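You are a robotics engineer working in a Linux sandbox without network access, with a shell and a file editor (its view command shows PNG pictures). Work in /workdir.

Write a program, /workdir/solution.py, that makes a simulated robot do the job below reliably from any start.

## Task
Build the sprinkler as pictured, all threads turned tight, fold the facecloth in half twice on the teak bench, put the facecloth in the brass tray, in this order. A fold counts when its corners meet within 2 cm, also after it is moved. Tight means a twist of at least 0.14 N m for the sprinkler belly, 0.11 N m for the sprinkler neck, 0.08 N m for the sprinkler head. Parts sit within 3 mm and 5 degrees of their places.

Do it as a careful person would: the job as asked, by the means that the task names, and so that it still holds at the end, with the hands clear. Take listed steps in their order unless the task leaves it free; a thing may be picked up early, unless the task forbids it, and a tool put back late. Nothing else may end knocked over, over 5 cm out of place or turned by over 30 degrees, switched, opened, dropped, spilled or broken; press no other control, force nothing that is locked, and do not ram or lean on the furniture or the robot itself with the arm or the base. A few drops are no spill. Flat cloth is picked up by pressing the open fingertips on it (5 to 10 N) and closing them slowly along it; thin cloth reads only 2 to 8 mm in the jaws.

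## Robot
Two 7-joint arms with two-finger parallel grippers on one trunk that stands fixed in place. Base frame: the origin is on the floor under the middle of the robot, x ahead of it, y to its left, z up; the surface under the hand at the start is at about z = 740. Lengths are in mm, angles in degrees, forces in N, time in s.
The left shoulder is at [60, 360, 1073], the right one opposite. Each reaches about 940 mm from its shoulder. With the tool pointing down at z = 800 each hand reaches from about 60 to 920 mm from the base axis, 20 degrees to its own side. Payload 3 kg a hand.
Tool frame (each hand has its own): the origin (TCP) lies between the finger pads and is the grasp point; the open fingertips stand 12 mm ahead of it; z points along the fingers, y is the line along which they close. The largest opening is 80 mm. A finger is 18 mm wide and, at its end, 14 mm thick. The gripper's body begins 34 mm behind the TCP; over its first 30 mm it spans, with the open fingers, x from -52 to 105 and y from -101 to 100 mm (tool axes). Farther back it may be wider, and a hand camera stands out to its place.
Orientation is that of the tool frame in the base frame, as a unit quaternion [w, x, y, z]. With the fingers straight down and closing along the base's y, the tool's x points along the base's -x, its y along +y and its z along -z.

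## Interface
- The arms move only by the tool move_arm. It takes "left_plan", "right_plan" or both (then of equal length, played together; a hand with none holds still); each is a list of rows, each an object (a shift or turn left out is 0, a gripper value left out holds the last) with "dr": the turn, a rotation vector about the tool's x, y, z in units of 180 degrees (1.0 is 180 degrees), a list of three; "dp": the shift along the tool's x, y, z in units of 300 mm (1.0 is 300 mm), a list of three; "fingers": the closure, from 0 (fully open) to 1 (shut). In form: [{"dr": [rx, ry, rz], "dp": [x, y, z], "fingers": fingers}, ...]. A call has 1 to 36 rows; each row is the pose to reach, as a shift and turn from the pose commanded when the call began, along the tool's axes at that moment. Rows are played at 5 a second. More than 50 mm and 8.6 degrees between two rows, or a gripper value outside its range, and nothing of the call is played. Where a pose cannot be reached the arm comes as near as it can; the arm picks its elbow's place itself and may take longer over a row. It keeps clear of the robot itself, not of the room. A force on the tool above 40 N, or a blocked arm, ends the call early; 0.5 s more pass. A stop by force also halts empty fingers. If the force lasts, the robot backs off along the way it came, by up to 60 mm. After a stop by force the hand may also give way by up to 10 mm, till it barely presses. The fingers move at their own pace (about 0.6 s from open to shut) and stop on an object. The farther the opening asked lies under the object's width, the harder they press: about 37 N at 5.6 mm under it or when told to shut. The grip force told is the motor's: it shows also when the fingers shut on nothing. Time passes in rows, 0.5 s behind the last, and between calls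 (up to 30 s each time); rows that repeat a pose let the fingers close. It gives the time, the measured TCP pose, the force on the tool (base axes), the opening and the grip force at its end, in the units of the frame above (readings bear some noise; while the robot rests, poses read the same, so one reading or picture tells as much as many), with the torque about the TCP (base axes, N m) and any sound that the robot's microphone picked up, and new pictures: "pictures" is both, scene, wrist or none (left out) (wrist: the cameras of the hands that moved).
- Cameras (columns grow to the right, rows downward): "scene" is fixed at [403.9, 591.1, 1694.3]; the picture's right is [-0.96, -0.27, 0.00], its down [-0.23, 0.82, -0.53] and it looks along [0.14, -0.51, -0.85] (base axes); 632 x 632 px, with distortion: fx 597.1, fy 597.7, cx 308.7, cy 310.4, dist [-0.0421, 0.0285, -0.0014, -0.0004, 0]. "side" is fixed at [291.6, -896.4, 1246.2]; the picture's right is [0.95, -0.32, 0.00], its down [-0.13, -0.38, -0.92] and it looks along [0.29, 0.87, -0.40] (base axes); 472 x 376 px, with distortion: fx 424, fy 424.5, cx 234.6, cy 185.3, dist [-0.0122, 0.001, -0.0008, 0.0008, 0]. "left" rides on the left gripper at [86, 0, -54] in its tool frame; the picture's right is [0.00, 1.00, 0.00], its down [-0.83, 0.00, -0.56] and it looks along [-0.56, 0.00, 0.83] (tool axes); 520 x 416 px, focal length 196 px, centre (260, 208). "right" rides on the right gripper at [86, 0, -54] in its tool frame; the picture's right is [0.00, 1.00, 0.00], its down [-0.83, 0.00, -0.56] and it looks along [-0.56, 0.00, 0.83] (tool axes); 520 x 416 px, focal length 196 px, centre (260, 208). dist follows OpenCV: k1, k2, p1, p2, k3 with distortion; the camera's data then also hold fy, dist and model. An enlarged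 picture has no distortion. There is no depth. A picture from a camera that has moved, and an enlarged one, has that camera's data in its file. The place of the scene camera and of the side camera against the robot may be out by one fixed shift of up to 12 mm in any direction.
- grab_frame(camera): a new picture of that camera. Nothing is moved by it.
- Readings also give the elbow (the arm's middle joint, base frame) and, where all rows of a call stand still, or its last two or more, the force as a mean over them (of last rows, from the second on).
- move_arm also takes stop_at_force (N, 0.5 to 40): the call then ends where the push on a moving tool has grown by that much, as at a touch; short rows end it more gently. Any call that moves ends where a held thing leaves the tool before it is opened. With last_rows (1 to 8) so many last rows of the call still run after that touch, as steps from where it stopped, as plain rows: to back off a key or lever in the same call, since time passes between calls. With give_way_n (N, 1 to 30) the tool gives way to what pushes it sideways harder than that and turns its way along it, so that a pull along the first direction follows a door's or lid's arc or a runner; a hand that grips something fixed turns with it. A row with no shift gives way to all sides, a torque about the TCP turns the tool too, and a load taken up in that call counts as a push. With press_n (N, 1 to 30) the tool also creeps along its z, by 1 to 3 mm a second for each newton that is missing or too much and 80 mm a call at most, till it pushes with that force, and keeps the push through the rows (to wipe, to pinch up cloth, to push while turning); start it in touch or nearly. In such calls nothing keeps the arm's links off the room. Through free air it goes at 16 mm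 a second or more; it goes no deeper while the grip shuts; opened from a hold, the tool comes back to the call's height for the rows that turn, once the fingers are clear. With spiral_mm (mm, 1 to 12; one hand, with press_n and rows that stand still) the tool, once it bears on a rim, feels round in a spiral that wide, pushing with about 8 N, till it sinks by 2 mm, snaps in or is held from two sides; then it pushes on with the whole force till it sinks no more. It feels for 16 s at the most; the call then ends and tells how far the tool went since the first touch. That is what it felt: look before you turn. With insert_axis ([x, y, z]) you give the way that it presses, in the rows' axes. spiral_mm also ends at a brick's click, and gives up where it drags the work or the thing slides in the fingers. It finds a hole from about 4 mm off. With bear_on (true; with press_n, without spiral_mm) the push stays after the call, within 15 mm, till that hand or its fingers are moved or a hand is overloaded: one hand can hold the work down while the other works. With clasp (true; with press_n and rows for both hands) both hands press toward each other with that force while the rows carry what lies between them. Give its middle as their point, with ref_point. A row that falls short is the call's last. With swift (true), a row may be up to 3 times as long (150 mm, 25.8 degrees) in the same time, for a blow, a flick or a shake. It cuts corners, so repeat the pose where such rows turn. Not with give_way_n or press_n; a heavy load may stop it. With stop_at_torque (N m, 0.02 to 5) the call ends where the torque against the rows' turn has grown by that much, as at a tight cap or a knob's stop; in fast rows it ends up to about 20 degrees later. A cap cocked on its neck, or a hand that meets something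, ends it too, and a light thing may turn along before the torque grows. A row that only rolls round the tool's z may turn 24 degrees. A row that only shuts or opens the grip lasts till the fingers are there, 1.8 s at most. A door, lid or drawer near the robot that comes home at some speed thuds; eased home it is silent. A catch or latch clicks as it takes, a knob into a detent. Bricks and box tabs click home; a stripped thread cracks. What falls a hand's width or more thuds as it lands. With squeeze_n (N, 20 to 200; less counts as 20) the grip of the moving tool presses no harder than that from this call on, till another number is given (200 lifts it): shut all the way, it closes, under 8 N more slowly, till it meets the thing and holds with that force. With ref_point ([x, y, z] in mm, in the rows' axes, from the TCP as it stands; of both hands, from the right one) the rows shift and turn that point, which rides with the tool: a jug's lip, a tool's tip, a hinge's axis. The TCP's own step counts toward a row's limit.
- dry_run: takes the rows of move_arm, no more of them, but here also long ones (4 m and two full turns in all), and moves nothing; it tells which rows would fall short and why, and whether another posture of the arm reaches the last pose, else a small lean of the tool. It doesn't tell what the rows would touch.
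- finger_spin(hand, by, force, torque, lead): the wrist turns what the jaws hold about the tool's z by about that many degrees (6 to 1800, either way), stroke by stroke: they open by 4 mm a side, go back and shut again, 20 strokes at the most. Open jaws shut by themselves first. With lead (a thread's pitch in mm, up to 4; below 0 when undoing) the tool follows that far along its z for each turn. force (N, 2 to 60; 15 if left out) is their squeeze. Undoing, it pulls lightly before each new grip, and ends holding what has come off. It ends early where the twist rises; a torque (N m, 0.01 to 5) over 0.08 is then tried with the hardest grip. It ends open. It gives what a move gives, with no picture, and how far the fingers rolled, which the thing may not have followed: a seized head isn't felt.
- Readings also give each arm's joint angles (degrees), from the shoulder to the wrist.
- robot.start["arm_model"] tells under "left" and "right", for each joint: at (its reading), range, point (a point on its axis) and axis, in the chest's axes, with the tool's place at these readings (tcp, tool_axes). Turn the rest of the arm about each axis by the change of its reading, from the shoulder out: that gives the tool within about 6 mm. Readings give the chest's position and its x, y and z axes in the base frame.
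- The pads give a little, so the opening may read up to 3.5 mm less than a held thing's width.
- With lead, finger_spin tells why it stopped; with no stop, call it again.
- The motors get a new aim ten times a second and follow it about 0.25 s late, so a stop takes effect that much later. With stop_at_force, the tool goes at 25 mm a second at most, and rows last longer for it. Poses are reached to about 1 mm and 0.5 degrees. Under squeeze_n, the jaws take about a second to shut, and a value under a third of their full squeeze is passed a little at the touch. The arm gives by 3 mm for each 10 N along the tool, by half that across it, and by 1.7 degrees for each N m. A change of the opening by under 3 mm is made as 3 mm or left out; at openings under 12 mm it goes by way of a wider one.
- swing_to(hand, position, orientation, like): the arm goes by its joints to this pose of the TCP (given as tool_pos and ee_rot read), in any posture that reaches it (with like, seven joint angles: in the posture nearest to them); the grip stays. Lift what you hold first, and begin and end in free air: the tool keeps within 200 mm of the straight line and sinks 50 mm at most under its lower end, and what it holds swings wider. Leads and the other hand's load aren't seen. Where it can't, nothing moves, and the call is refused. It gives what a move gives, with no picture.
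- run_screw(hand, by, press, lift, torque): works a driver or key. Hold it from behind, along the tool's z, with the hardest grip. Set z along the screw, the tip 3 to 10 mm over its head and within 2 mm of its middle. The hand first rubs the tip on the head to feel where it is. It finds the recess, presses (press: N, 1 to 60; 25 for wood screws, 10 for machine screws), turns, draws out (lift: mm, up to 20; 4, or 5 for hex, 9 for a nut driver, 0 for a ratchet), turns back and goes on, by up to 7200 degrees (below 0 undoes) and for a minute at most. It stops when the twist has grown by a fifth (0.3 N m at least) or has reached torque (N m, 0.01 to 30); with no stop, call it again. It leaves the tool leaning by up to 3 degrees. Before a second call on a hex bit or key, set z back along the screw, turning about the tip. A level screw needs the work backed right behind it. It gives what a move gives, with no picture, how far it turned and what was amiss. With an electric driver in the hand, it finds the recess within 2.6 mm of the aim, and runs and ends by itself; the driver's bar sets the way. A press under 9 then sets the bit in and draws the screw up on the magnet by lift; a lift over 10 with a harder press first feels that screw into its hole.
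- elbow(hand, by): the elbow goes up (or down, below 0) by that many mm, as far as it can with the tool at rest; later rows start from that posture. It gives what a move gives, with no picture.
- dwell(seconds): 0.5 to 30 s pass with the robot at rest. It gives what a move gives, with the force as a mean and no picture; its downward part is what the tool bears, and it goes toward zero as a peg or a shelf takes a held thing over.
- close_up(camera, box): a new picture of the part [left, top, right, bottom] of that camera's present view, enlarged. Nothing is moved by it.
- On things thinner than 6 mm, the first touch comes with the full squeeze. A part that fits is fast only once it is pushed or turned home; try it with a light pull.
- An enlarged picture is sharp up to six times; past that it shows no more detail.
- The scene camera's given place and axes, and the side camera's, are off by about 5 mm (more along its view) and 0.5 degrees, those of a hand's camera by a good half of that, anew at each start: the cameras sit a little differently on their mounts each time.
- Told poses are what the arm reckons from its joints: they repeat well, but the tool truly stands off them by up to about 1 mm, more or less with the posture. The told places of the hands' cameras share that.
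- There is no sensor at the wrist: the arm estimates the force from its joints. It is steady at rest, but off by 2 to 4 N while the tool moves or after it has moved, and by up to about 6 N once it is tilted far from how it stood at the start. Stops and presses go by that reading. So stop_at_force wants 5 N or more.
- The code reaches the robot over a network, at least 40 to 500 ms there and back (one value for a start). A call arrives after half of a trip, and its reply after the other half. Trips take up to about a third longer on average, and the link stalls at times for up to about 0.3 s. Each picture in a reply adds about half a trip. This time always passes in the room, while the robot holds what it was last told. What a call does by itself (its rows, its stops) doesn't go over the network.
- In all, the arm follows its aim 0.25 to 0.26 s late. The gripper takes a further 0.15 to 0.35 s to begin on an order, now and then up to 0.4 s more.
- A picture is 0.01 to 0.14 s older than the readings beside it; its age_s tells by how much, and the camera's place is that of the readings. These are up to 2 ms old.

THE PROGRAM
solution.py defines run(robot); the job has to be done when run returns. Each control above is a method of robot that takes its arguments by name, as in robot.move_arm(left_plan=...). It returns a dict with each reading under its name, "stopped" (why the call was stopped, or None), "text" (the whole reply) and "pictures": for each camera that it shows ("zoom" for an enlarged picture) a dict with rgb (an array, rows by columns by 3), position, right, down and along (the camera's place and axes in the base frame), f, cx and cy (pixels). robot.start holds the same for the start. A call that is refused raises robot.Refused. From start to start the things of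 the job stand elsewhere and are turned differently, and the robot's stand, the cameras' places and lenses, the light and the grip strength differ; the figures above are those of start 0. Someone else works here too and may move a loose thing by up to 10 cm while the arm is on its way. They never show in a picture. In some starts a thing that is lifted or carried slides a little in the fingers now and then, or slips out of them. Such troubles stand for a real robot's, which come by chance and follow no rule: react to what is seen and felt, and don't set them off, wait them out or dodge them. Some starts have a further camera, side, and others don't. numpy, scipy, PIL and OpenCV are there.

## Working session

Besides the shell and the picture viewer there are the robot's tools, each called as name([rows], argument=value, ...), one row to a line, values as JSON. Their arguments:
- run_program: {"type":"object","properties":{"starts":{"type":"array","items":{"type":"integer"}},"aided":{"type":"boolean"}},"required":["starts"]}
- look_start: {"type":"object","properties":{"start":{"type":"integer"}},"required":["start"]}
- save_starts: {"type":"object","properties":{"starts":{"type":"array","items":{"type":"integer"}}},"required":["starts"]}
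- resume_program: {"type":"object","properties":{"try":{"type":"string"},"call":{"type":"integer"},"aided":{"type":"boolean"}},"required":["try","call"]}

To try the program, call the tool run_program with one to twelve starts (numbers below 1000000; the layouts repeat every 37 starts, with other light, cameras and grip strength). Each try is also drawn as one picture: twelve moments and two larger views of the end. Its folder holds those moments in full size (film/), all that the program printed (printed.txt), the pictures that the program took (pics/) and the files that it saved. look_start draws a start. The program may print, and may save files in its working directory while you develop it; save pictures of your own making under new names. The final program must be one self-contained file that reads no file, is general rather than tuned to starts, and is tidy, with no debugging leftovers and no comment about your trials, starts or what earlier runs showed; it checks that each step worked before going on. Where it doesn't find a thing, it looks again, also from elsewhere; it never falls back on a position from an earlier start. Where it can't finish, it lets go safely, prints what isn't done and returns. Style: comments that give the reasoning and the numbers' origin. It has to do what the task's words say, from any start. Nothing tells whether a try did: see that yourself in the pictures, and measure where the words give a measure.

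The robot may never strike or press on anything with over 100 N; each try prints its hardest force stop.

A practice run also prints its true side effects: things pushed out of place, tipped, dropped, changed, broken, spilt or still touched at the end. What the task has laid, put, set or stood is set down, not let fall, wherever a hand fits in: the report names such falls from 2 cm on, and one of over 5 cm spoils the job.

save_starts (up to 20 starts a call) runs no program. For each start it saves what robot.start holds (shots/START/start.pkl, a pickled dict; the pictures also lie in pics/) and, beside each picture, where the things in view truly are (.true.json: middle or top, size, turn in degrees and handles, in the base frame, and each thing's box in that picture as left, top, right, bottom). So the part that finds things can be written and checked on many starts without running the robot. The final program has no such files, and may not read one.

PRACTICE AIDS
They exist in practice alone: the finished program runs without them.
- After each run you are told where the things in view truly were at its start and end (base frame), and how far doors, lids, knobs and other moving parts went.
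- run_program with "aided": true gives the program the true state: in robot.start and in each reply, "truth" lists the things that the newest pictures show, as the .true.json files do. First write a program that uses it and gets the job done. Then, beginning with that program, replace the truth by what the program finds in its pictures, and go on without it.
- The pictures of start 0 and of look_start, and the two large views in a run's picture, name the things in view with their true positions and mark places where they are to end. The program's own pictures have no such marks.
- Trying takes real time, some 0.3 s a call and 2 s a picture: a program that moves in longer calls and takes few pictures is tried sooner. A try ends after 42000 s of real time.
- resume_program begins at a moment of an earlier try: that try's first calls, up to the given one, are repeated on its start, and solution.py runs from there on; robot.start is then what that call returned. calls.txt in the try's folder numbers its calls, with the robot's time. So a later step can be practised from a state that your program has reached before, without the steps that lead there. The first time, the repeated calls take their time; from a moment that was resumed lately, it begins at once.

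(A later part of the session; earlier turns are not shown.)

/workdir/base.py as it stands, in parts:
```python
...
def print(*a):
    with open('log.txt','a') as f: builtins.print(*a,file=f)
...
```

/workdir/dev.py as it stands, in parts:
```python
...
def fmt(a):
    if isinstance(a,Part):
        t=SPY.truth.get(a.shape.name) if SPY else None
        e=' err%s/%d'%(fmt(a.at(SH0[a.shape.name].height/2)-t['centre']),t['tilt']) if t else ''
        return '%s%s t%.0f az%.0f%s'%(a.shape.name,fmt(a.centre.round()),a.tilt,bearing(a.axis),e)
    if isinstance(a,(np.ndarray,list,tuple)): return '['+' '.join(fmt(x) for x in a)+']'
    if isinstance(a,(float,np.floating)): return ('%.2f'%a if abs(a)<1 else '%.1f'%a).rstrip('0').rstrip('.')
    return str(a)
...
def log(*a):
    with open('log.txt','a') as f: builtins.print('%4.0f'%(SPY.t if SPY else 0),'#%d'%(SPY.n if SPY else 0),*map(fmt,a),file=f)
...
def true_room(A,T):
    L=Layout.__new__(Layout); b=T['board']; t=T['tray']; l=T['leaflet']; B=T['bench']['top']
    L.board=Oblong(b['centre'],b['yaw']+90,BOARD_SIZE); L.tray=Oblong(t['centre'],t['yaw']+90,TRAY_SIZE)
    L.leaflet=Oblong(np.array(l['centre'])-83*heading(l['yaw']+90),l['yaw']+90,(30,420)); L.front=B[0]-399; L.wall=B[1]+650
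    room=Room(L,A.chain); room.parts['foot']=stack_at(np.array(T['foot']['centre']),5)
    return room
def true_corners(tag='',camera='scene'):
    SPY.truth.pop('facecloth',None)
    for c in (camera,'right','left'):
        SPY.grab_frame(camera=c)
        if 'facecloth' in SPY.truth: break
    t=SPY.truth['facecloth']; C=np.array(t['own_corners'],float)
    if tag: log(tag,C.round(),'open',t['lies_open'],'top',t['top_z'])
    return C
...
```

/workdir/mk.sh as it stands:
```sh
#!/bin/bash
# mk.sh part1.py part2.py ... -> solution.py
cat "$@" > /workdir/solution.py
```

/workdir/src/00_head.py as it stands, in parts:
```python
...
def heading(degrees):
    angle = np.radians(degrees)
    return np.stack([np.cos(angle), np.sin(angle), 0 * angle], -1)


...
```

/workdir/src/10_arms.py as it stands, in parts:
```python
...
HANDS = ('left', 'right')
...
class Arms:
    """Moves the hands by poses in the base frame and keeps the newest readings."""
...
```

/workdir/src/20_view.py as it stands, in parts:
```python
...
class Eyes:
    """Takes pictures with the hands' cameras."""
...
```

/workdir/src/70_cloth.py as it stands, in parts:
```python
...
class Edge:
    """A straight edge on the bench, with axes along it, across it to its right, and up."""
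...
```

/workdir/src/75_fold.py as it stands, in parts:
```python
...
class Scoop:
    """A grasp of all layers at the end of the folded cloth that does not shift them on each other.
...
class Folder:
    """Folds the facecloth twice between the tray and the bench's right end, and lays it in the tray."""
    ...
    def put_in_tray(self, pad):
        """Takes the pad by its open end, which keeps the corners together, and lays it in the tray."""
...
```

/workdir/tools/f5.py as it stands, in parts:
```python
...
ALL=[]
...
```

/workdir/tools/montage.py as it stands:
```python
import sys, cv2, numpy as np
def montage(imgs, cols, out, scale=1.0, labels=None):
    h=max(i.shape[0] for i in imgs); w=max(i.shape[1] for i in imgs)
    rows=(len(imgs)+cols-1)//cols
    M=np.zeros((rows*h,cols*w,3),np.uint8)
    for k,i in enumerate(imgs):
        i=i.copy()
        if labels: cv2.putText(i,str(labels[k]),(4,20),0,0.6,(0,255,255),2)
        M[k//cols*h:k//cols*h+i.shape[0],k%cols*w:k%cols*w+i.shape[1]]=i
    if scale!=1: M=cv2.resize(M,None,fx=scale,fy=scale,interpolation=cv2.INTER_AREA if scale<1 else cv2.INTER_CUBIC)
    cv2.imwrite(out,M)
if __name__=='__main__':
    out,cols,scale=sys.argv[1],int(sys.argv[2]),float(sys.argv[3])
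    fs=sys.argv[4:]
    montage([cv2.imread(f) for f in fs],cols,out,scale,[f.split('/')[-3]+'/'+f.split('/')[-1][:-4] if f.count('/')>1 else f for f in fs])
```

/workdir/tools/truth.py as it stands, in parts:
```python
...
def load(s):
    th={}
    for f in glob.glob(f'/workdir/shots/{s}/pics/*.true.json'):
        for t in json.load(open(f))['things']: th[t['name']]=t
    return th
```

```bash
cd /workdir && grep -h "mount" runs/056_start31/log.txt | cut -c1-140; python3 - <<'E'
import pickle,glob,numpy as np
for d in sorted(glob.glob('/workdir/runs/056_start*')):
    st,mv=pickle.load(open(d+'/moves.pkl','rb'))
    f=[m[3]['right_finger_force'] for m in mv if m[3].get('right_grip_width',80)<8]
    n=sum('held thing left' in (m[3].get('stopped') or '') for m in mv)
    print(d[-8:],np.median(f) if f else None,n,len(mv))
E
awk '{n=substr($2,2)+0} (n>=500&&n<=514)' runs/056_start31/log.txt | cut -c1-150; sed -n 500,514p runs/056_start31/calls.txt | cut -c1-100
```

```text
  33 #28   mount [0.06 -2.4 5.5] [-0.15 0.2 0.13] foot[493 298 769] t0 az85 err[0.42 0.84 0]/0 0.69
 638 #395   mount right [-1.1 -2 -0.78] [-0.11 -0.1 -0.16] 0.58
6_start0 36.9 3 626
_start10 41.8 1 594
_start18 None 0 114
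_start20 10.7 3 768
_start22 43.849999999999994 2 636
_start24 None 0 200
_start25 None 0 110
_start27 5.05 2 618
_start28 33.8 1 618
_start29 9.1 3 709
6_start3 13.8 2 569
_start31 36.8 8 2034
 894 #500   pinched right 50 z 16.8 -2.1 w 7.9 q6 69.6
 894 #501    T scooped [[359 -5 28] [363 2 5] [5 -1 3] [3 -7 8]] max 360 open 0.49 top 35
 899 #503    T arch [[190 -4 156] [195 3 133] [5 -1 3] [3 -7 8]] max 193 open 0.31 top 163
 911 #509   piece [[-7 -2] [194 -4] [-8.3 138] [187 139]] 1 L [201 195.3] W [140 143] rough 1.4
 911 #509    T piece [[-10 -3 13] [-1 0 29] [5 5 3] [2 -2 9]] max 17 open 0.27 top 34
 913 #511    tray err [0 1.5] -0.25
 920 #514   swung [-81 50 92.6 139.3 -59.7 62.2 -18.9] [512.7 -277 930.5 70.5 -0.07 0.09]
500 894.4 s move_arm
501 894.4 s grab_frame
502 898.9 s move_arm
503 899.0 s grab_frame
504 902.2 s move_arm
505 903.8 s move_arm
506 907.2 s move_arm
507 909.4 s move_arm
508 910.8 s move_arm
509 910.8 s close_up
510 913.3 s move_arm
511 913.3 s grab_frame
512 916.8 s move_arm
513 919.4 s move_arm
514 920.2 s swing_to
```

```bash
cd /workdir && cat > e24.py <<'E'
@guarded
def run(R):
    global FOURFOLD
    FOURFOLD=Scoop(4,OPEN,8,26)
    R.grab_frame(camera='scene'); A=Arms(R); E=Eyes(A); T=dict(R.truth)
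    for h,m in zip(HANDS,MOUNTS): E.mount[h]=np.r_[m[:3],np.radians(m[3:])]
    if 'leaflet' not in T: T['leaflet']=dict(centre=[T['board']['centre'][0]+400,T['board']['centre'][1],0],yaw=-90)
    room=true_room(A,T); F=Folder(A,E,room); F.calibrated=True; A.yaw_near['right']=70
    C=true_corners(); c=C[C[:,2].argmin()]; order=np.argsort(C[:,2])
    try: pad=F.put_in_tray(Edge(c,c+198*heading(-19))); log('DONE'); C=true_corners()[order]; print(fmt(((C-C[0])@pad.axes.T).round()),spatial.distance.pdist(C[:,:2]).max())
    except Mishap as m: print(m)
E
cat > tools/mk24.sh <<'E'
#!/bin/bash
# mk24.sh RUNDIR OPEN
cd /workdir
python3 - "$1" "$2" > /tmp/vars.py <<'P'
import sys,re
M=[[float(x) if x not in('-','') else 0 for g in re.findall(r'\[([^\]]*)\]',l)[:2] for x in g.split(' ')] for l in open(f'runs/{sys.argv[1]}/log.txt') if ' mount ' in l]
print('MOUNTS=',M[-2:]); print('OPEN=',sys.argv[2])
P
./mk.sh src/*.py dev.py ef.py /tmp/vars.py e24.py
E
chmod +x tools/mk24.sh; tools/mk24.sh 056_start31 78; cat /tmp/vars.py
```

```text
MOUNTS= [[0.06, -2.4, 5.5, -0.15, 0.2, 0.13], [-1.1, -2.0, -0.78, -0.11, -0.1, -0.16]]
OPEN= 78
```

resume_program(try="056_start31", call=509, aided=true)

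```text
start 31: the program ran to its end; ended at 966 s after 30 calls; force stops 0; side effects: none; picture: runs/057_start31/film.png
truly, at the start (base frame, mm): sprinkler foot middle [493.0, 297.0, 769.0], turned 72.0 degrees; sieve thimble middle [463.0, 401.0, 762.0], turned -18.0 degrees; petal collar middle [380.0, 209.0, 755.0], turned 128.0 degrees; sprinkler belly middle [614.0, 334.0, 776.0], turned -25.0 degrees; sprinkler neck middle [527.0, 372.0, 804.0], turned -89.0 degrees; sprinkler head middle [388.0, 386.0, 763.0], turned -163.0 degrees; facecloth middle [652.0, -316.0, 760.0], its own corners [[578.0, -232.0, 768.0], [665.0, -201.0, 743.0], [690.0, -255.0, 746.0], [556.0, -398.0, 750.0]], 29% lying open; teak bench top [733.0, 178.0, 740.0], turned -90.0 degrees; towel tray top [550.0, 25.0, 744.0], turned -74.0 degrees; sprinkler board middle [523.0, 304.0, 745.0], turned -89.0 degrees; brass tray middle [550.0, 25.0, 749.0], turned -74.0 degrees; sprinkler leaflet middle [848.0, 244.0, 873.0], turned -93.0 degrees
truly, at the end (base frame, mm): sprinkler foot middle [493.0, 292.0, 769.0], turned -84.0 degrees; sieve thimble middle [493.0, 292.0, 850.0], turned 85.0 degrees; petal collar middle [493.0, 292.0, 910.0], turned -41.0 degrees; sprinkler belly middle [493.0, 292.0, 816.0], turned 170.0 degrees; sprinkler neck middle [493.0, 292.0, 896.0], turned -14.0 degrees; sprinkler head middle [493.0, 292.0, 955.0], turned -87.0 degrees; facecloth middle [549.0, 21.0, 759.0], its own corners [[439.0, 48.0, 756.0], [442.0, 49.0, 770.0], [443.0, 43.0, 747.0], [442.0, 49.0, 751.0]], 26% lying open; teak bench top [733.0, 178.0, 740.0], turned -90.0 degrees; towel tray top [550.0, 25.0, 744.0], turned -74.0 degrees; brass tray middle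 [550.0, 25.0, 749.0], turned -74.0 degrees; sprinkler board middle [523.0, 304.0, 745.0], turned -89.0 degrees
[[0 0 0] [1 -6 4] [-2 -6 9] [1 -6 23]] 6.4031242374328485
```

```bash
cd /workdir; for d in runs/056_start*; do echo -n "$d: "; grep -A1 "T arch" $d/log.txt | grep piece | awk '{printf "%s ", $2}'; echo; done
```

```text
runs/056_start0: #524 #754 
runs/056_start10: #739 
runs/056_start18: 
runs/056_start20: #681 #980 
runs/056_start22: #593 
runs/056_start24: 
runs/056_start25: 
runs/056_start27: #731 
runs/056_start28: #625 
runs/056_start29: #663 #873 
runs/056_start3: #614 
runs/056_start31: #509 #853 #991 #1135 #1410 #1747 #2478 
```

```bash
cd /workdir && cut -c1-200 runs/057_start31/log.txt; tools/mk24.sh 056_start31 72
```

```text
 919 #4    tray err [0 1.5] -0.25
 926 #7   swung [-81 50.2 91.8 138 -59.8 62.7 -20.6] [520.7 -287 930.2 70.8 0.03 0.16]
 927 #9   piece [[-11 -9] [190 -5] [-14 134] [182 137]] 1 L [201 196] W [143 142] rough 1.4
 927 #9    T piece [[-10 -8 14] [-3 -4 31] [0 0 3] [-2 -7 9]] max 13 open 0.27 top 33
 939 #13   pinched right 78 z 21.3 -3.7 w 13.8 q6 46.6
 939 #14    T scooped [[56 1 18] [38 3 47] [60 10 8] [58 3 15]] max 23 open 0.23 top 56
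 942 #16   left behind 0
 942 #17    T lifted [[115 2 139] [97 4 169] [120 10 129] [118 4 136]] max 24 open 0.14 top 176
 963 #26   piece [[-4 11] [193 6] [-1 146] [197 146]] 1 L [197 198] W [135 140] rough 1.3
 963 #26    T piece [[-0 19 16] [3 19 30] [2 25 7] [3 19 11]] max 6 open 0.26 top 44
 965 #29    tray err [-1.5 0] -0.25
 965 #29 DONE
 965 #30 PRINT [[0 0 0] [1 -6 4] [-2 -6 9] [1 -6 23]] 6.4
```

resume_program(try="056_start31", call=509, aided=true)

```text
start 31: the program ran to its end; ended at 968 s after 34 calls; force stops 2, the hardest at 42 N; side effects: none; picture: runs/058_start31/film.png
truly, at the start (base frame, mm): sprinkler foot middle [493.0, 297.0, 769.0], turned 72.0 degrees; sieve thimble middle [463.0, 401.0, 762.0], turned -18.0 degrees; petal collar middle [380.0, 209.0, 755.0], turned 128.0 degrees; sprinkler belly middle [614.0, 334.0, 776.0], turned -25.0 degrees; sprinkler neck middle [527.0, 372.0, 804.0], turned -89.0 degrees; sprinkler head middle [388.0, 386.0, 763.0], turned -163.0 degrees; facecloth middle [652.0, -316.0, 760.0], its own corners [[578.0, -232.0, 768.0], [665.0, -201.0, 743.0], [690.0, -255.0, 746.0], [556.0, -398.0, 750.0]], 29% lying open; teak bench top [733.0, 178.0, 740.0], turned -90.0 degrees; towel tray top [550.0, 25.0, 744.0], turned -74.0 degrees; sprinkler board middle [523.0, 304.0, 745.0], turned -89.0 degrees; brass tray middle [550.0, 25.0, 749.0], turned -74.0 degrees; sprinkler leaflet middle [848.0, 244.0, 873.0], turned -93.0 degrees
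truly, at the end (base frame, mm): sprinkler foot middle [493.0, 292.0, 769.0], turned -84.0 degrees; petal collar middle [493.0, 292.0, 910.0], turned -41.0 degrees; sprinkler belly middle [493.0, 292.0, 816.0], turned 170.0 degrees; sprinkler neck middle [493.0, 292.0, 896.0], turned -14.0 degrees; sprinkler head middle [493.0, 292.0, 955.0], turned -87.0 degrees; facecloth middle [548.0, 23.0, 759.0], its own corners [[432.0, 43.0, 751.0], [438.0, 45.0, 767.0], [448.0, 28.0, 747.0], [437.0, 42.0, 747.0]], 26% lying open; teak bench top [733.0, 178.0, 740.0], turned -90.0 degrees; towel tray top [550.0, 25.0, 744.0], turned -74.0 degrees; brass tray middle [550.0, 25.0, 749.0], turned -74.0 degrees; sprinkler board middle [523.0, 304.0, 745.0], turned -89.0 degrees
[[0 0 0] [-5 -17 0] [-9 -20 4] [-3 -19 20]] 21.93171219946131
```

```bash
cd /workdir; cut -c1-200 runs/058_start31/log.txt
```

```text
 919 #4    tray err [0 1.5] -0.25
 926 #7   swung [-80.7 50.3 91.3 137.9 -60 62.3 -20.9] [521.8 -286.6 928.4 71 -0.23 0.12]
 927 #9   piece [[-11 -9] [191 -6] [-14 133] [182 137]] 1 L [202 196] W [142 143] rough 1.4
 927 #9    T piece [[-10 -8 14] [-3 -4 31] [0 0 3] [-2 -7 9]] max 13 open 0.27 top 33
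 935 #13    ! [stopped in row 8 (right hand): the force on the tool passed its limit at 42 N (the readings are from after the stop); the commanded pose is now the measured one]
 938 #15    ! [stopped in row 2 (right hand): the force on the tool passed its limit at 40 N (the readings are from after the stop); the commanded pose is now the measured one]
 942 #17   pinched right 72 z 18.1 1.6 w 11.8 q6 46.5
 942 #18    T scooped [[49 2 25] [39 6 52] [45 17 3] [52 5 18]] max 16 open 0.23 top 61
 945 #20   left behind 0
 945 #21    T lifted [[114 2 144] [104 6 171] [117 19 119] [117 6 137]] max 18 open 0.15 top 177
 966 #30   piece [[-7 18] [191 -1] [-0 146] [199 140]] 1 L [198 199] W [128 141] rough 1.2
 966 #30    T piece [[-8 22 11] [-2 22 27] [3 41 7] [-4 24 7]] max 22 open 0.26 top 44
 968 #33    tray err [0 1.5] -0.25
 968 #33 DONE
 968 #34 PRINT [[0 0 0] [-5 -17 0] [-9 -20 4] [-3 -19 20]] 21.9
```

```bash
cd /workdir && ls runs/058_start31/pics | head -30; cat tools/p.py; python3 tools/p.py 2 520 416 057_start31:26,27 058_start31:30,31
```

```text
559_zoom.json
559_zoom.png
560_scene.json
560_scene.png
561_scene.json
561_scene.png
563_right.json
563_right.png
568_zoom.json
568_zoom.png
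577_right.json
577_right.png
579_zoom.json
579_zoom.png
580_right.json
580_right.png
590_zoom.json
590_zoom.png
591_zoom.json
591_zoom.png
593_right.json
593_right.png
594_scene.json
594_scene.png
# p.py cols w h run:call[~k0~k1][,call...] ...  newest picture at or before that call (k0..k1 = neighbours) -> v/a.png
import pickle,glob,os,cv2,numpy as np,sys
cols,W,H=map(int,sys.argv[1:4]); ims=[]
for a in sys.argv[4:]:
    run,rest=a.split(':'); d=glob.glob(f'/workdir/runs/{run}')[0]; sh=pickle.load(open(d+'/shots.pkl','rb'))
    fs=sorted([f for f in glob.glob(d+'/pics/*.png') if not os.path.basename(f).startswith('000_')],key=lambda f:int(os.path.basename(f).split('_')[0]))[-len(sh):]
    for t in rest.split(','):
        call,*k=map(int,t.split('~')); i0=([j for j,s in enumerate(sh) if s[0]<=call] or [0])[-1]
        for i in range(i0+(k[0] if k else 0),i0+(k[1] if k else 0)+1):
            c=np.zeros((H,W,3),np.uint8)
            if 0<=i<len(fs):
                im=cv2.imread(fs[i]); s=min(W/im.shape[1],H/im.shape[0]); r=cv2.resize(im,None,fx=s,fy=s,interpolation=cv2.INTER_AREA if s<1 else cv2.INTER_CUBIC)[:H,:W]; c[:r.shape[0],:r.shape[1]]=r
                cv2.putText(c,f'{os.path.basename(d).replace("start","")} #{sh[i][0]}',(3,12),0,0.42,(0,255,255),1)
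            ims.append(c)
while len(ims)%cols: ims.append(ims[0]*0)
cv2.imwrite('/workdir/v/a.png',np.vstack([np.hstack(ims[i:i+cols]) for i in range(0,len(ims),cols)]))
```

View /workdir/v/a.png

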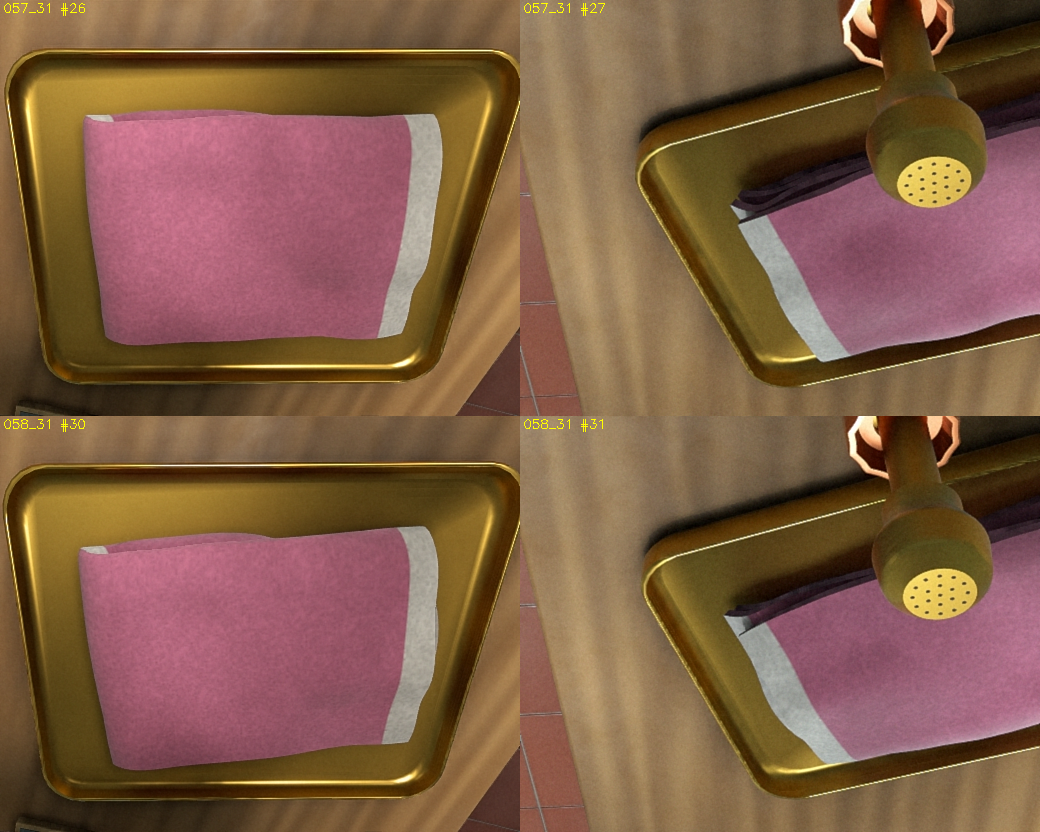

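```bash
cd /workdir && cat > tools/f9.py <<'E'
# f9.py RUN...: final outline against the true spread
exec(open('/workdir/tools/f5.py').read().split("if __name__")[0])
rows=[]
for c in ALL:
    if len(c['P'])>3:
        Q=c['P'][3]; O=c['O'][3]; L=O[[1,3],0]-O[[0,2],0]; W=O[2:,1]-O[:2,1]; O2=c['O'][2]; W2=O2[2:,1]-O2[:2,1]
        rows.append((pdist(Q[:,:2]).max(),c['tag'],''.join(f(q-Q[0]) for q in Q[1:]),'L',f(L),'W',f(W),'Wbefore',f(W2),*c['w'],c['end']))
for r in sorted(rows): print('%2.0f'%r[0],'%-8s'%r[1],*r[2:])
E
python3 tools/f9.py 051 054 056
```

```text
10 33#486   ( -1,  2)(  0,  1)(  9, -1) L (194,192) W (140,144) Wbefore (145,142) 8.6 16.9 DONE
11 20#958   ( -8,  7)( -6,  2)( -2,  8) L (198,196) W (136,139) Wbefore (140,139) 8.5 17.4 DONE
12 1#282    ( -2,  5)(  0,  6)( 10,  5) L (193,193) W (136,144) Wbefore (137,142) 9.8 12.9 DONE
12 3#592    ( -7, -4)( -3,-12)(  2, -9) L (195,197) W (134,144) Wbefore (144,144) 9 14.9 DONE
13 33#661   ( -2, -3)( -6, -2)(  7, -2) L (196,195) W (139,143) Wbefore (139,142) 8.9 14.2 DONE
13 26#101   ( -2,  3)(  3,  0)( 11,  4) L (191,189) W (137,143) Wbefore (141,141) 8 16.2 DONE
13 26#564   ( -8,  6)( -9,  2)(  4,  3) L (196,194) W (137,141) Wbefore (139,141) 8 18.3 DONE
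14 0#732    ( -9,  1)( -7, -7)( -1,-10) L (194,202) W (130,143) Wbefore (139,141) 8.6 16.1 DONE
14 0#502    ( -7, 12)( -3,  8)(  3,  6) L (192,200) W (136,147) Wbefore (134,142) 7.8 14.6 DONE
14 26#301   (-10,  0)( -4, -2)(  4, -3) L (193,198) W (132,144) Wbefore (142,143) 8 14.5 DONE
15 29#641   (-11,  3)( -5, -1)(  3,  7) L (195,195) W (138,140) Wbefore (139,140) 8.4 13.6 DONE
15 36#91    (-10, 11)( -6, -1)( -1,  6) L (196,200) W (136,143) Wbefore (143,143) 7.9 13.5 DONE
15 7#546    (-10, 11)( -2,  5)(  4,  6) L (193,199) W (137,148) Wbefore (143,141) 8 12 DONE
16 10#717   ( -1,  0)( -5,  2)( 10, -2) L (197,193) W (141,143) Wbefore (144,142) 7.8 12.2 DONE
16 16#178   (-11, 11)( -2,  3)(  0, 10) L (194,197) W (135,148) Wbefore (142,146) 8.1 14.3 DONE
16 36#574   ( -9,  6)( -8,  4)(  7,  6) L (196,195) W (134,141) Wbefore (138,141) 8.3 14.9 DONE
16 20#659   (-11, 12)( -8,  9)(  0,  5) L (192,193) W (139,143) Wbefore (142,142) 8.5 16.7 DONE
17 21#507   ( -3, -2)( -6, -7)(  9,  0) L (196,191) W (140,142) Wbefore (140,144) 7.7 15.5 DONE
17 22#569   ( -6,  4)( -7,  2)( 10,  2) L (198,194) W (138,141) Wbefore (138,142) 7.3 14 DONE
17 28#603   ( -9, 10)( -8,  0)(  6,  2) L (196,198) W (138,141) Wbefore (142,142) 8.6 16.9 DONE
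17 7#91     ( -6,  5)( -6,  3)( 10,  9) L (198,194) W (134,142) Wbefore (138,141) 8.4 12.8 DONE
17 1#88     ( -8, -1)( -6, -4)(  9,  3) L (196,194) W (138,142) Wbefore (140,142) 7.7 13.3 DONE
17 13#111   (  5,  1)( -5,  8)( 12,  4) L (196,194) W (137,143) Wbefore (140,143) 8 14.3 DONE
18 14#103   ( -2,  0)(  2,  5)( 15,  5) L (195,190) W (137,144) Wbefore (137,141) 8.5 12.9 DONE
18 16#409   ( -1, -3)( -2,  5)( 15,  0) L (198,192) W (140,144) Wbefore (142,141) 8.6 13.6 DONE
18 27#709   ( -1,  4)(-10,  8)(  7,  2) L (201,196) W (144,139) Wbefore (142,142) 7.7 18.4 DONE
18 36#346   ( -3, -1)( -6,  1)( 12, -1) L (199,198) W (134,140) Wbefore (136,141) 8.5 15.7 DONE
19 1#511    (-12,  0)( -6, -4)(  7,  4) L (195,195) W (140,140) Wbefore (142,141) 8.4 12.9 DONE
19 14#392   (  2, -4)(-11,  3)(  8,  7) L (199,193) W (136,142) Wbefore (136,144) 8.9 13.3 DONE
20 13#309   ( -9,  0)( -3,-16)( 10, -7) L (195,198) W (148,142) Wbefore (148,143) 7.7 12.9 DONE
20 15#583   ( -5,  1)( -5,  9)( 14,  8) L (200,192) W (140,144) Wbefore (139,143) 8.8 16.2 DONE
22 13#655   (-11,  1)(  1,-17)(  6, -5) L (193,200) W (148,144) Wbefore (149,143) 7.7 12.9 DONE
22 32#537   (-15,  4)( -3,-14)(  3,  0) L (194,199) W (148,144) Wbefore (148,143) 11.6 13 DONE
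23 15#85    ( -5,  6)( -4,  4)( 17,  1) L (199,196) W (137,144) Wbefore (140,144) 9 16.8 DONE
167 33#106   (-159, 24)(-166, 14)(-152, 20) L (207,197) W (129,141) Wbefore (140,144) 8 15.6 DONE
```

```bash
cd /workdir && cut -c1-220 runs/056_start25/log.txt | head -40; echo; cut -c1-200 runs/056_start18/log.txt | head -40; echo; cut -c1-200 runs/056_start24/log.txt | grep -v -E "twist|stroke" | head -60
```

```text
  13 #19   layout 238 774
  13 #19   found foot[488 197 768] t0 az44 err[3.6 -1.1 -1.4]/0 0.66
  32 #27   mount [0.51 -3.7 -2] [0.02 -0.05 -0.05] foot[483 198 769] t0 az-138 err[-0.61 0.25 0]/0 0.69
  32 #27   layout 234 774
  32 #27   found foot[483 197 768] t0 az23 err[-0.85 -0.99 -0.94]/0 0.67
  32 #27   found belly[509 324 784] t0 az-117 err[0.92 -0.95 -2]/0 0.57
  32 #27   found neck[433 328 760] t96 az-98 err[0.53 -0.48 -1.4]/96 0.56
  32 #27   found collar[319 160 754] t0 az-31 err[-0.24 0.79 -0.79]/0 0.67
  32 #27   found head[343 236 762] t0 az-132 err[-0.22 -0.49 -0.57]/0 0.63
  32 #27   found thimble[329 326 762] t0 az9 err[0.28 -0.31 -0.47]/0 0.41
  71 #33   study belly[508 326 787] t0 az119 err[-0.28 0.67 0.58]/0 0.55
  73 #36   check belly [0.31 0.33 -0.07] 0.49
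  80 #39   took belly 19.5 19 [-0.07 -0.35 0.52 0.22 0 0]
  93 #45   stack foot[483 198 769] t0 az-130 err[-0.84 0.09 -0.07]/0 [0.01 1.1 -0.07] [0.47 0.46]
  93 #46   in hand [0.05 0.78 -0.9] 0.58 0.49
  96 #49   inserted belly [0 0] [0.6 0.11 -0.23 0.05 0.12 -0.34] [1.5 0.5 1.4]
 101 #51     stroke [-0.4 -0.5 3.8 -240.4 -0.14 0.57] 19.5 -0.03
 112 #58     stroke [-0.9 -0.1 2.3 -240.4 -0.14 0.57] 19.5 0.12
 124 #65     stroke [1 -1.3 1.3 -240.7 0.3 0.74] 19.5 -0.06
 136 #72     stroke [-1.2 0.1 1 -240.8 0.1 0.48] 19.5 -0.02
 148 #79     stroke [0.1 0.2 -2.6 -240.3 0.08 0.6] 19.1 0.01
 159 #90     twist {} -0.02 [-0.06 0.02 -0.08 -0.03 0.08 -0.06] 850.7 35.3
 163 #96     twist {} 0.04 [0.12 0 0.08 0.05 0.01 0] 850.5 35.3
 174 #108     twist {'press_n': 15} 0.13 [0.08 0.18 0.23 0.24 0.13 -0.07] 846.6 19.1
 179 #114     twist {'press_n': 15} 0.3 [0.34 0.28 0.18 0.28 0.31 0.43] 846.7 19.1
 194 #123   stack foot[485 196 769] t0 az-160 err[-0.6 0.33 0.17]/0 [2.2 -1.8 0.17] [0.38 0.38 0.38]
 194 #123   inspect belly[485 196 817] t0 az-114 err[-0.64 0.29 0.51]/0 0.58 [-0.03 -0.04 0.34]
 203 #128    ! [left hand out of reach, approached as far as the arm can: row 1]
 208 #131    ! [left hand out of reach, approached as far as the arm can: row 1]
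 208 #132   study thimble[329 326 763] t0 az-62 err[-0.56 0.16 0.92]/0 0.45
 208 #133   move [[[330.1 326.7 769.9 -137.4 -7 0] 19.7 33.7] [463.6 547.8 758.9 -65.2 -7 0]]
 222 #137   check thimble [-0.01 0.31 -0.26] 0.48
 229 #140   took thimble 17.2 19.7 [-0.47 -0.34 -0.07 -0.28 -0.02 0.35]
 229 #140 PRINT Sprinkler: there was no clear way.
 229 #140 PRINT Sprinkler: there was no room to set the part down.
 229 #140 PRINT Sprinkler: there was no room to set the part down.
 229 #140 PRINT Sprinkler: there was no room to set the part down.
 229 #140 PRINT Sprinkler: there was no room to set the part down.
 229 #140 PRINT Sprinkler: there was no room to set the part down.
 229 #140 PRINT Sprinkler: there was no room to set the part down.

  13 #19   layout 282 786.5
  13 #19   found foot[482 193 772] t0 az-142 err[-0.19 3.4 2.7]/0 0.69
  30 #27   mount [-1.8 1.1 3.3] [0.2 -0.02 0.01] foot[482 191 769] t0 az153 err[0.27 1.3 0]/0 0.68
  30 #27   layout 284 781
  30 #27   found foot[483 192 769] t0 az11 err[0.81 1.6 0.2]/0 0.69
  30 #27   found belly[524 316 777] t99 az-141 err[-0.42 1.7 0.56]/99 0.6
  30 #27   found neck[598 230 762] t95 az-4 err[-0.05 2 1.3]/96 0.54
  30 #27   found head[388 162 762] t0 az75 err[1 1.2 -0.61]/0 0.61
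  30 #27   found collar[335 376 750] t26 az111 err[0.05 1.2 0.18]/23 0.51
  30 #27   found thimble[425 268 763] t0 az173 err[0.54 1.4 1.1]/0 0.45
  71 #33    ! [left hand out of reach, approached as far as the arm can: row 1]
  71 #34   study head[387 162 763] t0 az127 err[0.11 1.1 0.19]/0 0.6
  71 #35   move [[[387.1 162.1 767.2 -142.5 0 0] 26.5 40.5] [479 509 757 -70.4 0 0]]
  82 #38   check head [0.18 -0.31 -0.01] 0.57
  89 #41   took head 24.6 26.5 [0.19 0.15 -0.39 0.09 -0.18 -0.18]
  99 #45   set down [-0.8 0.4 -0.63 -0.2 -0.13 -0.19] 24.7
 115 #55   study belly[524 315 776] t98 az-142 err[-0.17 1.1 -0.09]/99 0.55
 115 #56   move [[[521.6 313.3 781.1 -141.5 60 0] 57.5 71.5] [618.2 444.5 778.1 -82 -38.4 0]]
 126 #59   check belly [-0.09 -0.07 -0.07] 0.55
 134 #62   took belly 55.6 57.5 [-0.2 -0.24 -0.74 -0.08 -0.09 -0.25]
 144 #66   set down [-0.12 -0.34 -0.05 -0.18 0.2 -0.15] 55.6
 154 #72   unwound [-3.2 -4.1 3.3 120.1 0.2 63.9 0] [589 358.4 1092.4 0 0 0.11]
 167 #78    ! [left hand out of reach, approached as far as the arm can: row 1]
 167 #79   study belly[619 441 775] t0 az-92 err[0.04 0.89 -0.6]/0 0.47
 170 #83   check belly [-0.14 -0.28 0.17] 0.48
 177 #86   took belly 0 19 [0.57 -0.29 -0.1 0.16 0.04 -0.11]
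 177 #86 PRINT Sprinkler: the belly is not properly in the hand.
 191 #94    ! [left hand out of reach, approached as far as the arm can: row 1]
 199 #115   layout 284 783
 199 #115   found foot[483 192 769] t0 az168 err[1.3 1.5 -0.03]/0 0.7
 199 #115   found belly[572 234 777] t124 az180 err[-118.7 -207 0.53]/0 0.17
 199 #115   found neck[598 230 763] t95 az-3 err[0.28 2.1 1.8]/96 0.57
 199 #115   found collar[335 377 748] t27 az117 err[0.43 2.1 -1.6]/23 0.54
 199 #115   found head[479 510 753] t0 az93 err[-0.04 2.2 -0.19]/0 0.46
 199 #115   found thimble[426 269 760] t0 az129 err[1.8 1.8 -1.5]/0 0.44
 199 #115 PRINT Sprinkler: the belly was not seen.
 236 #120    ! [left hand out of reach, approached as far as the arm can: row 1]
 245 #141   layout 284 783
 245 #141   found foot[483 191 768] t0 az63 err[1.2 1.4 -0.7]/0 0.69
 245 #141   found belly[573 238 780] t122 az-180 err[-117.7 -202.6 4]/0 0.17

  11 #19   layout 380 730
  11 #19   found foot[600 161 771] t0 az154 err[-3.5 0.44 2.3]/0 0.68
  30 #27   mount [-1.2 2.8 3.1] [0.04 0.04 0.04] foot[604 161 769] t0 az-29 err[0.54 0.27 0]/0 0.7
  30 #27   layout 384 726.5
  30 #27   found foot[603 161 770] t0 az127 err[-0.05 -0.44 0.54]/0 0.68
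  30 #27   found belly[699 232 776] t99 az121 err[-0.34 -1.2 0.31]/99 0.53
  30 #27   found neck[575 249 762] t96 az111 err[0.19 -1.7 1.3]/96 0.59
  30 #27   found collar[520 193 755] t0 az-176 err[-0.35 -1.2 0.36]/0 0.69
  30 #27   found head[451 207 764] t0 az124 err[-0.51 -0.61 0.63]/0 0.67
  30 #27   found thimble[473 314 763] t0 az12 err[0.5 -1.1 0.95]/0 0.47
  70 #34   study collar[520 193 755] t0 az-50 err[0.14 -0.73 0.13]/0 0.61
  70 #35   move [[[520.1 193.3 764.1 -49.8 0 0] 28.8 42.8] [579 470.5 754 -78 0 0]]
  77 #38   check collar [0 0.03 -0.05] 0.62
  85 #41   took collar 29.2 28.8 [0.16 0.13 -0.23 0.01 -0.06 0.15]
  94 #45   set down [0.6 -0.6 -0.12 -0.09 0.13 0.34] 29.2
 103 #51    ! [left hand out of reach, approached as far as the arm can: row 1]
 111 #56    ! [left hand out of reach, approached as far as the arm can: row 1]
 111 #57   study belly[699 233 775] t98 az121 err[0.08 -0.39 -0.53]/99 0.56
 111 #58   move [[[700.4 230.4 779.4 -59.2 -36 0] 58 72] [475.4 537.2 772.8 -66.4 62.5 0]]
 120 #61   check belly [-0.08 0.3 0.13] 0.48
 126 #64   took belly 55.6 58 [-0.21 -0.18 0.46 0.13 -0.17 -0.29]
 137 #68   set down [-0.22 -0.05 -0.95 -0.32 -0.02 -0.71] 55.6
 153 #78   study belly[474 540 776] t0 az-75 err[0.16 -0.87 -0.33]/0 0.49
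 155 #82   check belly [-0.21 0.35 0.03] 0.43
 163 #85   took belly 19.2 19 [0.12 -0.15 -0.27 0 0.03 -0.16]
 175 #90   stack foot[604 161 769] t0 az-43 err[0.59 0.36 0.3]/0 [0.64 0.8 0.3] [0.45 0.43]
 175 #91   in hand [0.53 0.87 0.39] 0.65 0.47
 179 #94   inserted belly [0 0] [-0.52 -0.18 -1 -0.21 -0.02 -0.16] [0.2 -1.5 5.6]
 279 #168    ! [left hand out of reach, approached as far as the arm can: row 1]
 279 #169   stack foot[606 160 769] t0 az82 err[-0.16 0.27 0.01]/0 [2.3 -1.1 0.01] [0.36 0.29 0.36]
 279 #169 PRINT Sprinkler: the foot was not where it had been.
 298 #196 PRINT Sprinkler: the tray was not seen.
 314 #220   layout 384 728.5
 314 #220   found foot[605 159 802] t0 az159 err[-0.82 -0.65 1.3]/0 0.65
 314 #220   found neck[575 249 763] t96 az111 err[0.39 -1.8 1.8]/96 0.6
 314 #220   found head[452 208 764] t0 az126 err[-0.35 -0.49 0.79]/0 0.69
 314 #220   found collar[581 470 744] t0 az80 err[0.69 -1 -0.56]/0 0.57
 314 #220   found thimble[474 314 763] t0 az63 err[0.97 -0.92 0.64]/0 0.4
 353 #224    ! [left hand out of reach, approached as far as the arm can: row 1]
 359 #227    ! [left hand out of reach, approached as far as the arm can: row 1]
 359 #228   stack foot[605 160 769] t0 az50 err[-0.62 0.38 -0.15]/0 [0.27 1 -0.15] [0.36 0.28 0.36]
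 359 #228 PRINT Sprinkler: the foot was not where it had been.
 377 #254   layout 384 730.5
 377 #254   found foot[605 160 802] t0 az137 err[-0.95 -0.48 1.1]/0 0.63
 377 #254   found neck[575 250 763] t96 az111 err[0.01 -0.97 2]/96 0.59
 377 #254   found head[451 208 764] t0 az77 err[-0.59 -0.2 1.3]/0 0.7
 377 #254   found collar[580 470 745] t0 az102 err[-0.05 -0.93 -0.29]/0 0.58
 377 #254   found thimble[473 314 763] t0 az93 err[0.29 -0.75 1.2]/0 0.47
 416 #258    ! [left hand out of reach, approached as far as the arm can: row 1]
 422 #261    ! [left hand out of reach, approached as far as the arm can: row 1]
 422 #262   stack foot[606 160 769] t0 az131 err[-0.29 0.13 0.02]/0 [0.78 0.5 0.02] [0.35 0.28 0.37]
 422 #262 PRINT Sprinkler: the foot was not where it had been.
 433 #269    ! [left hand out of reach, approached as far as the arm can: row 1]
 433 #270 PRINT Sprinkler: the tray was not seen.
 445 #294   layout 384 728.5
 445 #294   found foot[605 160 802] t0 az140 err[-0.76 -0.16 1.3]/0 0.65
 445 #294   found neck[576 250 763] t97 az110 err[0.52 -1.4 2]/96 0.6
 445 #294   found head[452 208 764] t0 az94 err[-0.26 -0.12 1.1]/0 0.68
 445 #294   found collar[581 470 745] t0 az72 err[0.79 -0.86 -0.35]/0 0.58
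 445 #294   found thimble[474 314 763] t0 az76 err[0.69 -0.72 1.3]/0 0.44
```

```bash
cd /workdir && cat tools/env.py tools/ed.py tools/plantest.py tools/droptest.py
```

```text
import glob
for _f in sorted(glob.glob('/workdir/src/*.py')): exec(compile(open(_f).read(),_f,'exec'))
import pickle, json, sys, time
sys.path.insert(0,'/workdir/tools')
from montage import montage
SH={s.name:s for s in (FOOT,BELLY,THIMBLE,NECK,COLLAR,HEAD)}
def shots(run,mount=None):
    out=[]
    for rec in pickle.load(open(f'/workdir/runs/{run}/shots.pkl','rb')):
        tag,p,png,T=rec[:4]
        p=dict(p,rgb=cv2.imdecode(png,1)); out.append((tag,p,T,rec[4] if len(rec)>4 else 80))
    return out
def filepic(n):
    p=json.load(open(n+'.json')); p['rgb']=cv2.imread(n+'.png')[:,:,::-1].copy(); return p
def overlay(view,parts,S=1,crop=None,col=(255,0,255)):
    im=cv2.resize(view.rgb[:,:,::-1],None,fx=S,fy=S,interpolation=cv2.INTER_CUBIC)
    fr=cv2.resize(view.free,None,fx=S,fy=S,interpolation=cv2.INTER_NEAREST); im[fr==0]=im[fr==0]*0.6+np.array([80,0,0])
    for p in parts:
        for q in (view.project(p.edges(view.place)[0])+0.5)*S-0.5:
            if np.abs(q).max()<1e4: cv2.circle(im,tuple((q*4).round().astype(int).tolist()),4 if S>1 else 2,col,-1,cv2.LINE_AA,2)
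    if crop:
        c=((view.project(parts[0].centre)+0.5)*S); r=parts[0].shape.reach*1.25*view.scale(parts[0].centre)*S
        M=np.array([[1,0,r-c[0]],[0,1,r-c[1]]])*crop/(2*r); im=cv2.warpAffine(im,M,(crop,crop),flags=cv2.INTER_AREA)
    return im
import os
exec(open('/workdir/dev.py').read().split("def log(")[0])
def log(*a): print(*map(fmt,a))
class _S: truth={}
SPY=_S()
def pics(run):
    d=sorted(glob.glob(f'/workdir/runs/{run}*'))[0] if not run.startswith('/') else run; out={}
    fs=sorted([f for f in glob.glob(d+'/pics/*.png') if not os.path.basename(f).startswith('000_')],key=lambda f:int(os.path.basename(f).split('_')[0]))
    for f,(n,p,T,w) in zip(fs,pickle.load(open(d+'/shots.pkl','rb'))): out[n]=(dict(p,rgb=cv2.imread(f)[:,:,::-1].copy()),T,w)
    return out
def mosaic(P,ns,m):
    ps=[P[n][0] for n in ns]; rgb=np.vstack([np.hstack([ps[0]['rgb'],ps[1]['rgb']]),np.hstack([ps[2]['rgb'],ps[3]['rgb']])])
    return View({**ps[0],'rgb':rgb},m,80)
def mount_of(run):
    import re
    l=[x for x in open(glob.glob(f'/workdir/runs/{run}*')[0]+'/log.txt') if 'mount' in x and 'right' not in x][-1]
    a,b=re.findall(r'\[([^\]]*)\]',l)[:2]; f=lambda s:[float(x) if x not in('-','') else 0 for x in s.split(' ')]
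    return np.r_[f(a),np.radians(f(b))]

def survey_views(run,k=0):
    P=pics(run); N=list(P); m=mount_of(run); i=[j for j,n in enumerate(N) if P[n][0]['f']<200][k]
    SPY.truth=P[N[i+12]][1]
    return [View(P[N[i]][0],m,80)]+[mosaic(P,N[i+1+4*j:i+5+4*j],m) for j in range(3)]
def edit(f,*pairs):
    s=open(f).read()
    for a,b in pairs:
        assert s.count(a)==1,(f,s.count(a),a); s=s.replace(a,b)
    open(f,'w').write(s)
def block(f,start,end,new):
    s=open(f).read(); i=s.index(start); j=s.index(end,i) if end else len(s); open(f,'w').write(s[:i]+new+s[j:])
exec(open('/workdir/tools/env.py').read())
import truth
np.set_printoptions(precision=1,suppress=True,linewidth=200)
S0=pickle.load(open('/workdir/shots/0/start.pkl','rb')); CH={h:Chain(S0,h) for h in HANDS}
class FA:
    def __init__(s,p):
        s.p=pose_at(at_height(p.centre,p.centre[2]+150),arm_heading('left',p.centre)+[85,-145][rng.integers(2)]); s.p[:2]+=unit(s.p[:2]-[60,360])*max(0,330-norm(s.p[:2]-[60,360]))
        s.q=CH['left'].track(CH['left'].told,steps_through([pose_at(S0['left_tool_pos']),s.p]))[-1]
    def pose(s,h): return s.p
    def joints(s,h): return s.q
    def reaches(s,*a): return True
def room_of(T):
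    L=Layout.__new__(Layout); b=T['sprinkler board']; t=T['brass tray']; l=T['sprinkler leaflet']; B=T['teak bench']['top']
    L.board=Oblong(b['centre'],b['yaw']+90,BOARD_SIZE); L.tray=Oblong(t['centre'],t['yaw']+90,TRAY_SIZE)
    L.leaflet=Oblong(np.array(l['centre'])-83*heading(l['yaw']+90),l['yaw']+90,(30,420)); L.front=B[0]-399; L.wall=B[1]+650
    return Room(L,CH)
NM={'foot':'sprinkler foot','belly':'sprinkler belly','thimble':'sieve thimble','neck':'sprinkler neck','collar':'petal collar','head':'sprinkler head'}
rng=np.random.default_rng(int(sys.argv[1]))
for st in (map(int,sys.argv[2].split(',')) if len(sys.argv)>2 else range(37)):
    T=truth.load(st)
    if any(v not in T for v in NM.values()) or 'sprinkler leaflet' not in T: print(st,'incomplete'); continue
    R=room_of(T)
    for n,k in NM.items():
        t=T[k]; c=np.array(t['centre']); az=t['yaw'] if n=='neck' else rng.uniform(0,360)
        if n=='collar' and t['tilt']>5:
            loc=R.layout.board.local(c); i=np.argmax(np.abs(loc)-R.layout.board.half); az=bearing(R.layout.board.axes[i]*np.sign(loc[i]))
        R.parts[n]=Part(SH[n],c,np.sin(np.radians(t['tilt']))*heading(az)+np.cos(np.radians(t['tilt']))*UP)
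    out=[]; t0=time.time()
    for k,step in enumerate(STEPS):
        for s2 in STEPS[3:]*(k<3):
            p=R.parts[s2.shape.name]
            if norm((p.centre-R.parts['foot'].centre)[:2])<CROWDED:
                plan=(p.tilt>=6 and plan_move(FA(p),R,p,tippings(p,s2))) or plan_move(FA(p),R,p,carryings(p))
                out.append(f'[{s2.shape.name}{p.tilt:.0f} {"ok" if plan else "no"}]')
                if plan:
                    q=p.carried(plan[0].pose,plan[1]); rest=min(s2.shape.rests,key=lambda r:abs(r-q.tilt)); ax=np.sin(np.radians(rest))*heading(bearing(q.axis))+np.cos(np.radians(rest))*UP
                    R.parts[s2.shape.name]=Part(s2.shape,at_height(q.centre,R.layout.floor(q.centre)+s2.shape.centre_height(ax)),ax)
        n=step.shape.name; s=f'{n}{R.parts[n].tilt:.0f}'
        for it in range(5):
            p=R.parts[n]
            if p.tilt<5 and plan_top_grip(FA(p),R,p,step) is not None: break
            plan=(p.tilt>=6 and plan_move(FA(p),R,p,tippings(p,step))) or plan_move(FA(p),R,p,carryings(p))
            if not plan: s+=' FAIL'+fmt(p.centre); break
            tn,pl=plan
            q=p.carried(tn.pose,pl); s+=f'>({tn.pose[4]:.0f},{pl[4]:.0f},w{tn.width:.0f}+{tn.opening-tn.width:.0f}){q.tilt:.0f}'
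            rest=min(step.shape.rests,key=lambda r:abs(r-q.tilt)); ax=np.sin(np.radians(rest))*heading(bearing(q.axis))+np.cos(np.radians(rest))*UP
            R.parts[n]=Part(step.shape,at_height(q.centre,R.layout.floor(q.centre)+step.shape.centre_height(ax)),ax)
        else: s+=' LOOP'
        if s[len(n):]!='0': out.append(s)
        del R.parts[n]; R.parts['foot']=Part(STACKS[k+1],R.parts['foot'].at(STACKS[k+1].height/2))
    print(st,' '.join(out),round(time.time()-t0))
# droptest.py seed n name [tilts]: a part dropped anywhere in a rest pose; can the planner stand it up?
exec(open('/workdir/tools/plantest.py').read().split("NM={")[0])
rng=np.random.default_rng(int(sys.argv[1])); name=sys.argv[3]; k=[s.shape.name for s in STEPS].index(name); step=STEPS[k]; sh=step.shape
FLAT={'collar':[0,90,180],'head':[0,75,134,180],'thimble':[0,76,110,180],'neck':[0,96],'belly':[0,99,125]}[name]
def settle(q):
    rest=min(FLAT,key=lambda r:abs(r-q.tilt))
    if name=='collar': rest=0 if q.tilt<66 else 90 if q.tilt<108 else 180
    ax=np.sin(np.radians(rest))*heading(bearing(q.axis))+np.cos(np.radians(rest))*UP
    return Part(sh,at_height(q.centre,R.layout.floor(q.centre)+sh.centre_height(ax)),ax)
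bad=0
for it in range(int(sys.argv[2])):
    T=truth.load(int(rng.integers(37)))
    if 'sprinkler leaflet' not in T: continue
    R=room_of(T); L=R.layout; R.parts['foot']=stack_at(np.array(T['sprinkler foot']['centre']),k); tilt=rng.choice(list(map(int,sys.argv[4].split(','))))
    while True:
        c=np.array([rng.uniform(L.front+40,L.board.centre[0]+160),rng.uniform(L.board.centre[1]-120,L.wall-120),BENCH]); az=rng.uniform(0,360); o=L.board.outside(c)
        if norm((c-R.parts['foot'].centre)[:2])<70 or L.tray.outside(c)<30: continue
        if tilt in FLAT and abs(o)>sh.reach: break
        if tilt not in FLAT and 1<o<4:
            loc=L.board.local(c); i=np.argmax(np.abs(loc)-L.board.half); az=bearing(L.board.axes[i]*np.sign(loc[i]))+180*(tilt>90); break
    ax=np.sin(np.radians(tilt))*heading(az)+np.cos(np.radians(tilt))*UP
    R.parts[name]=Part(sh,at_height(c,L.floor(c)+sh.centre_height(ax)),ax); s=f'{tilt} {fmt(c[:2].round())} az{az:.0f} foot{norm((c-R.parts["foot"].centre)[:2]):.0f} '; t0=time.time()
    for _ in range(6):
        p=R.parts[name]
        if p.tilt<5 and plan_top_grip(FA(p),R,p,step) is not None: break
        plan=(p.tilt>=6 and plan_move(FA(p),R,p,tippings(p,step))) or plan_move(FA(p),R,p,carryings(p))
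        if not plan: s+=' FAIL'; bad+=1; break
        tn,pl=plan; q=p.carried(tn.pose,pl); s+=f'>({tn.pose[4]:.0f},{pl[4]:.0f},w{tn.width:.0f},h{q.centre[2]-sh.centre_height(q.axis)-L.floor(q.centre):.0f}){q.tilt:.0f}'
        R.parts[name]=settle(q)
    else: s+=' LOOP'; bad+=1
    print(s,round(time.time()-t0),flush=True)
print('bad',bad)
```

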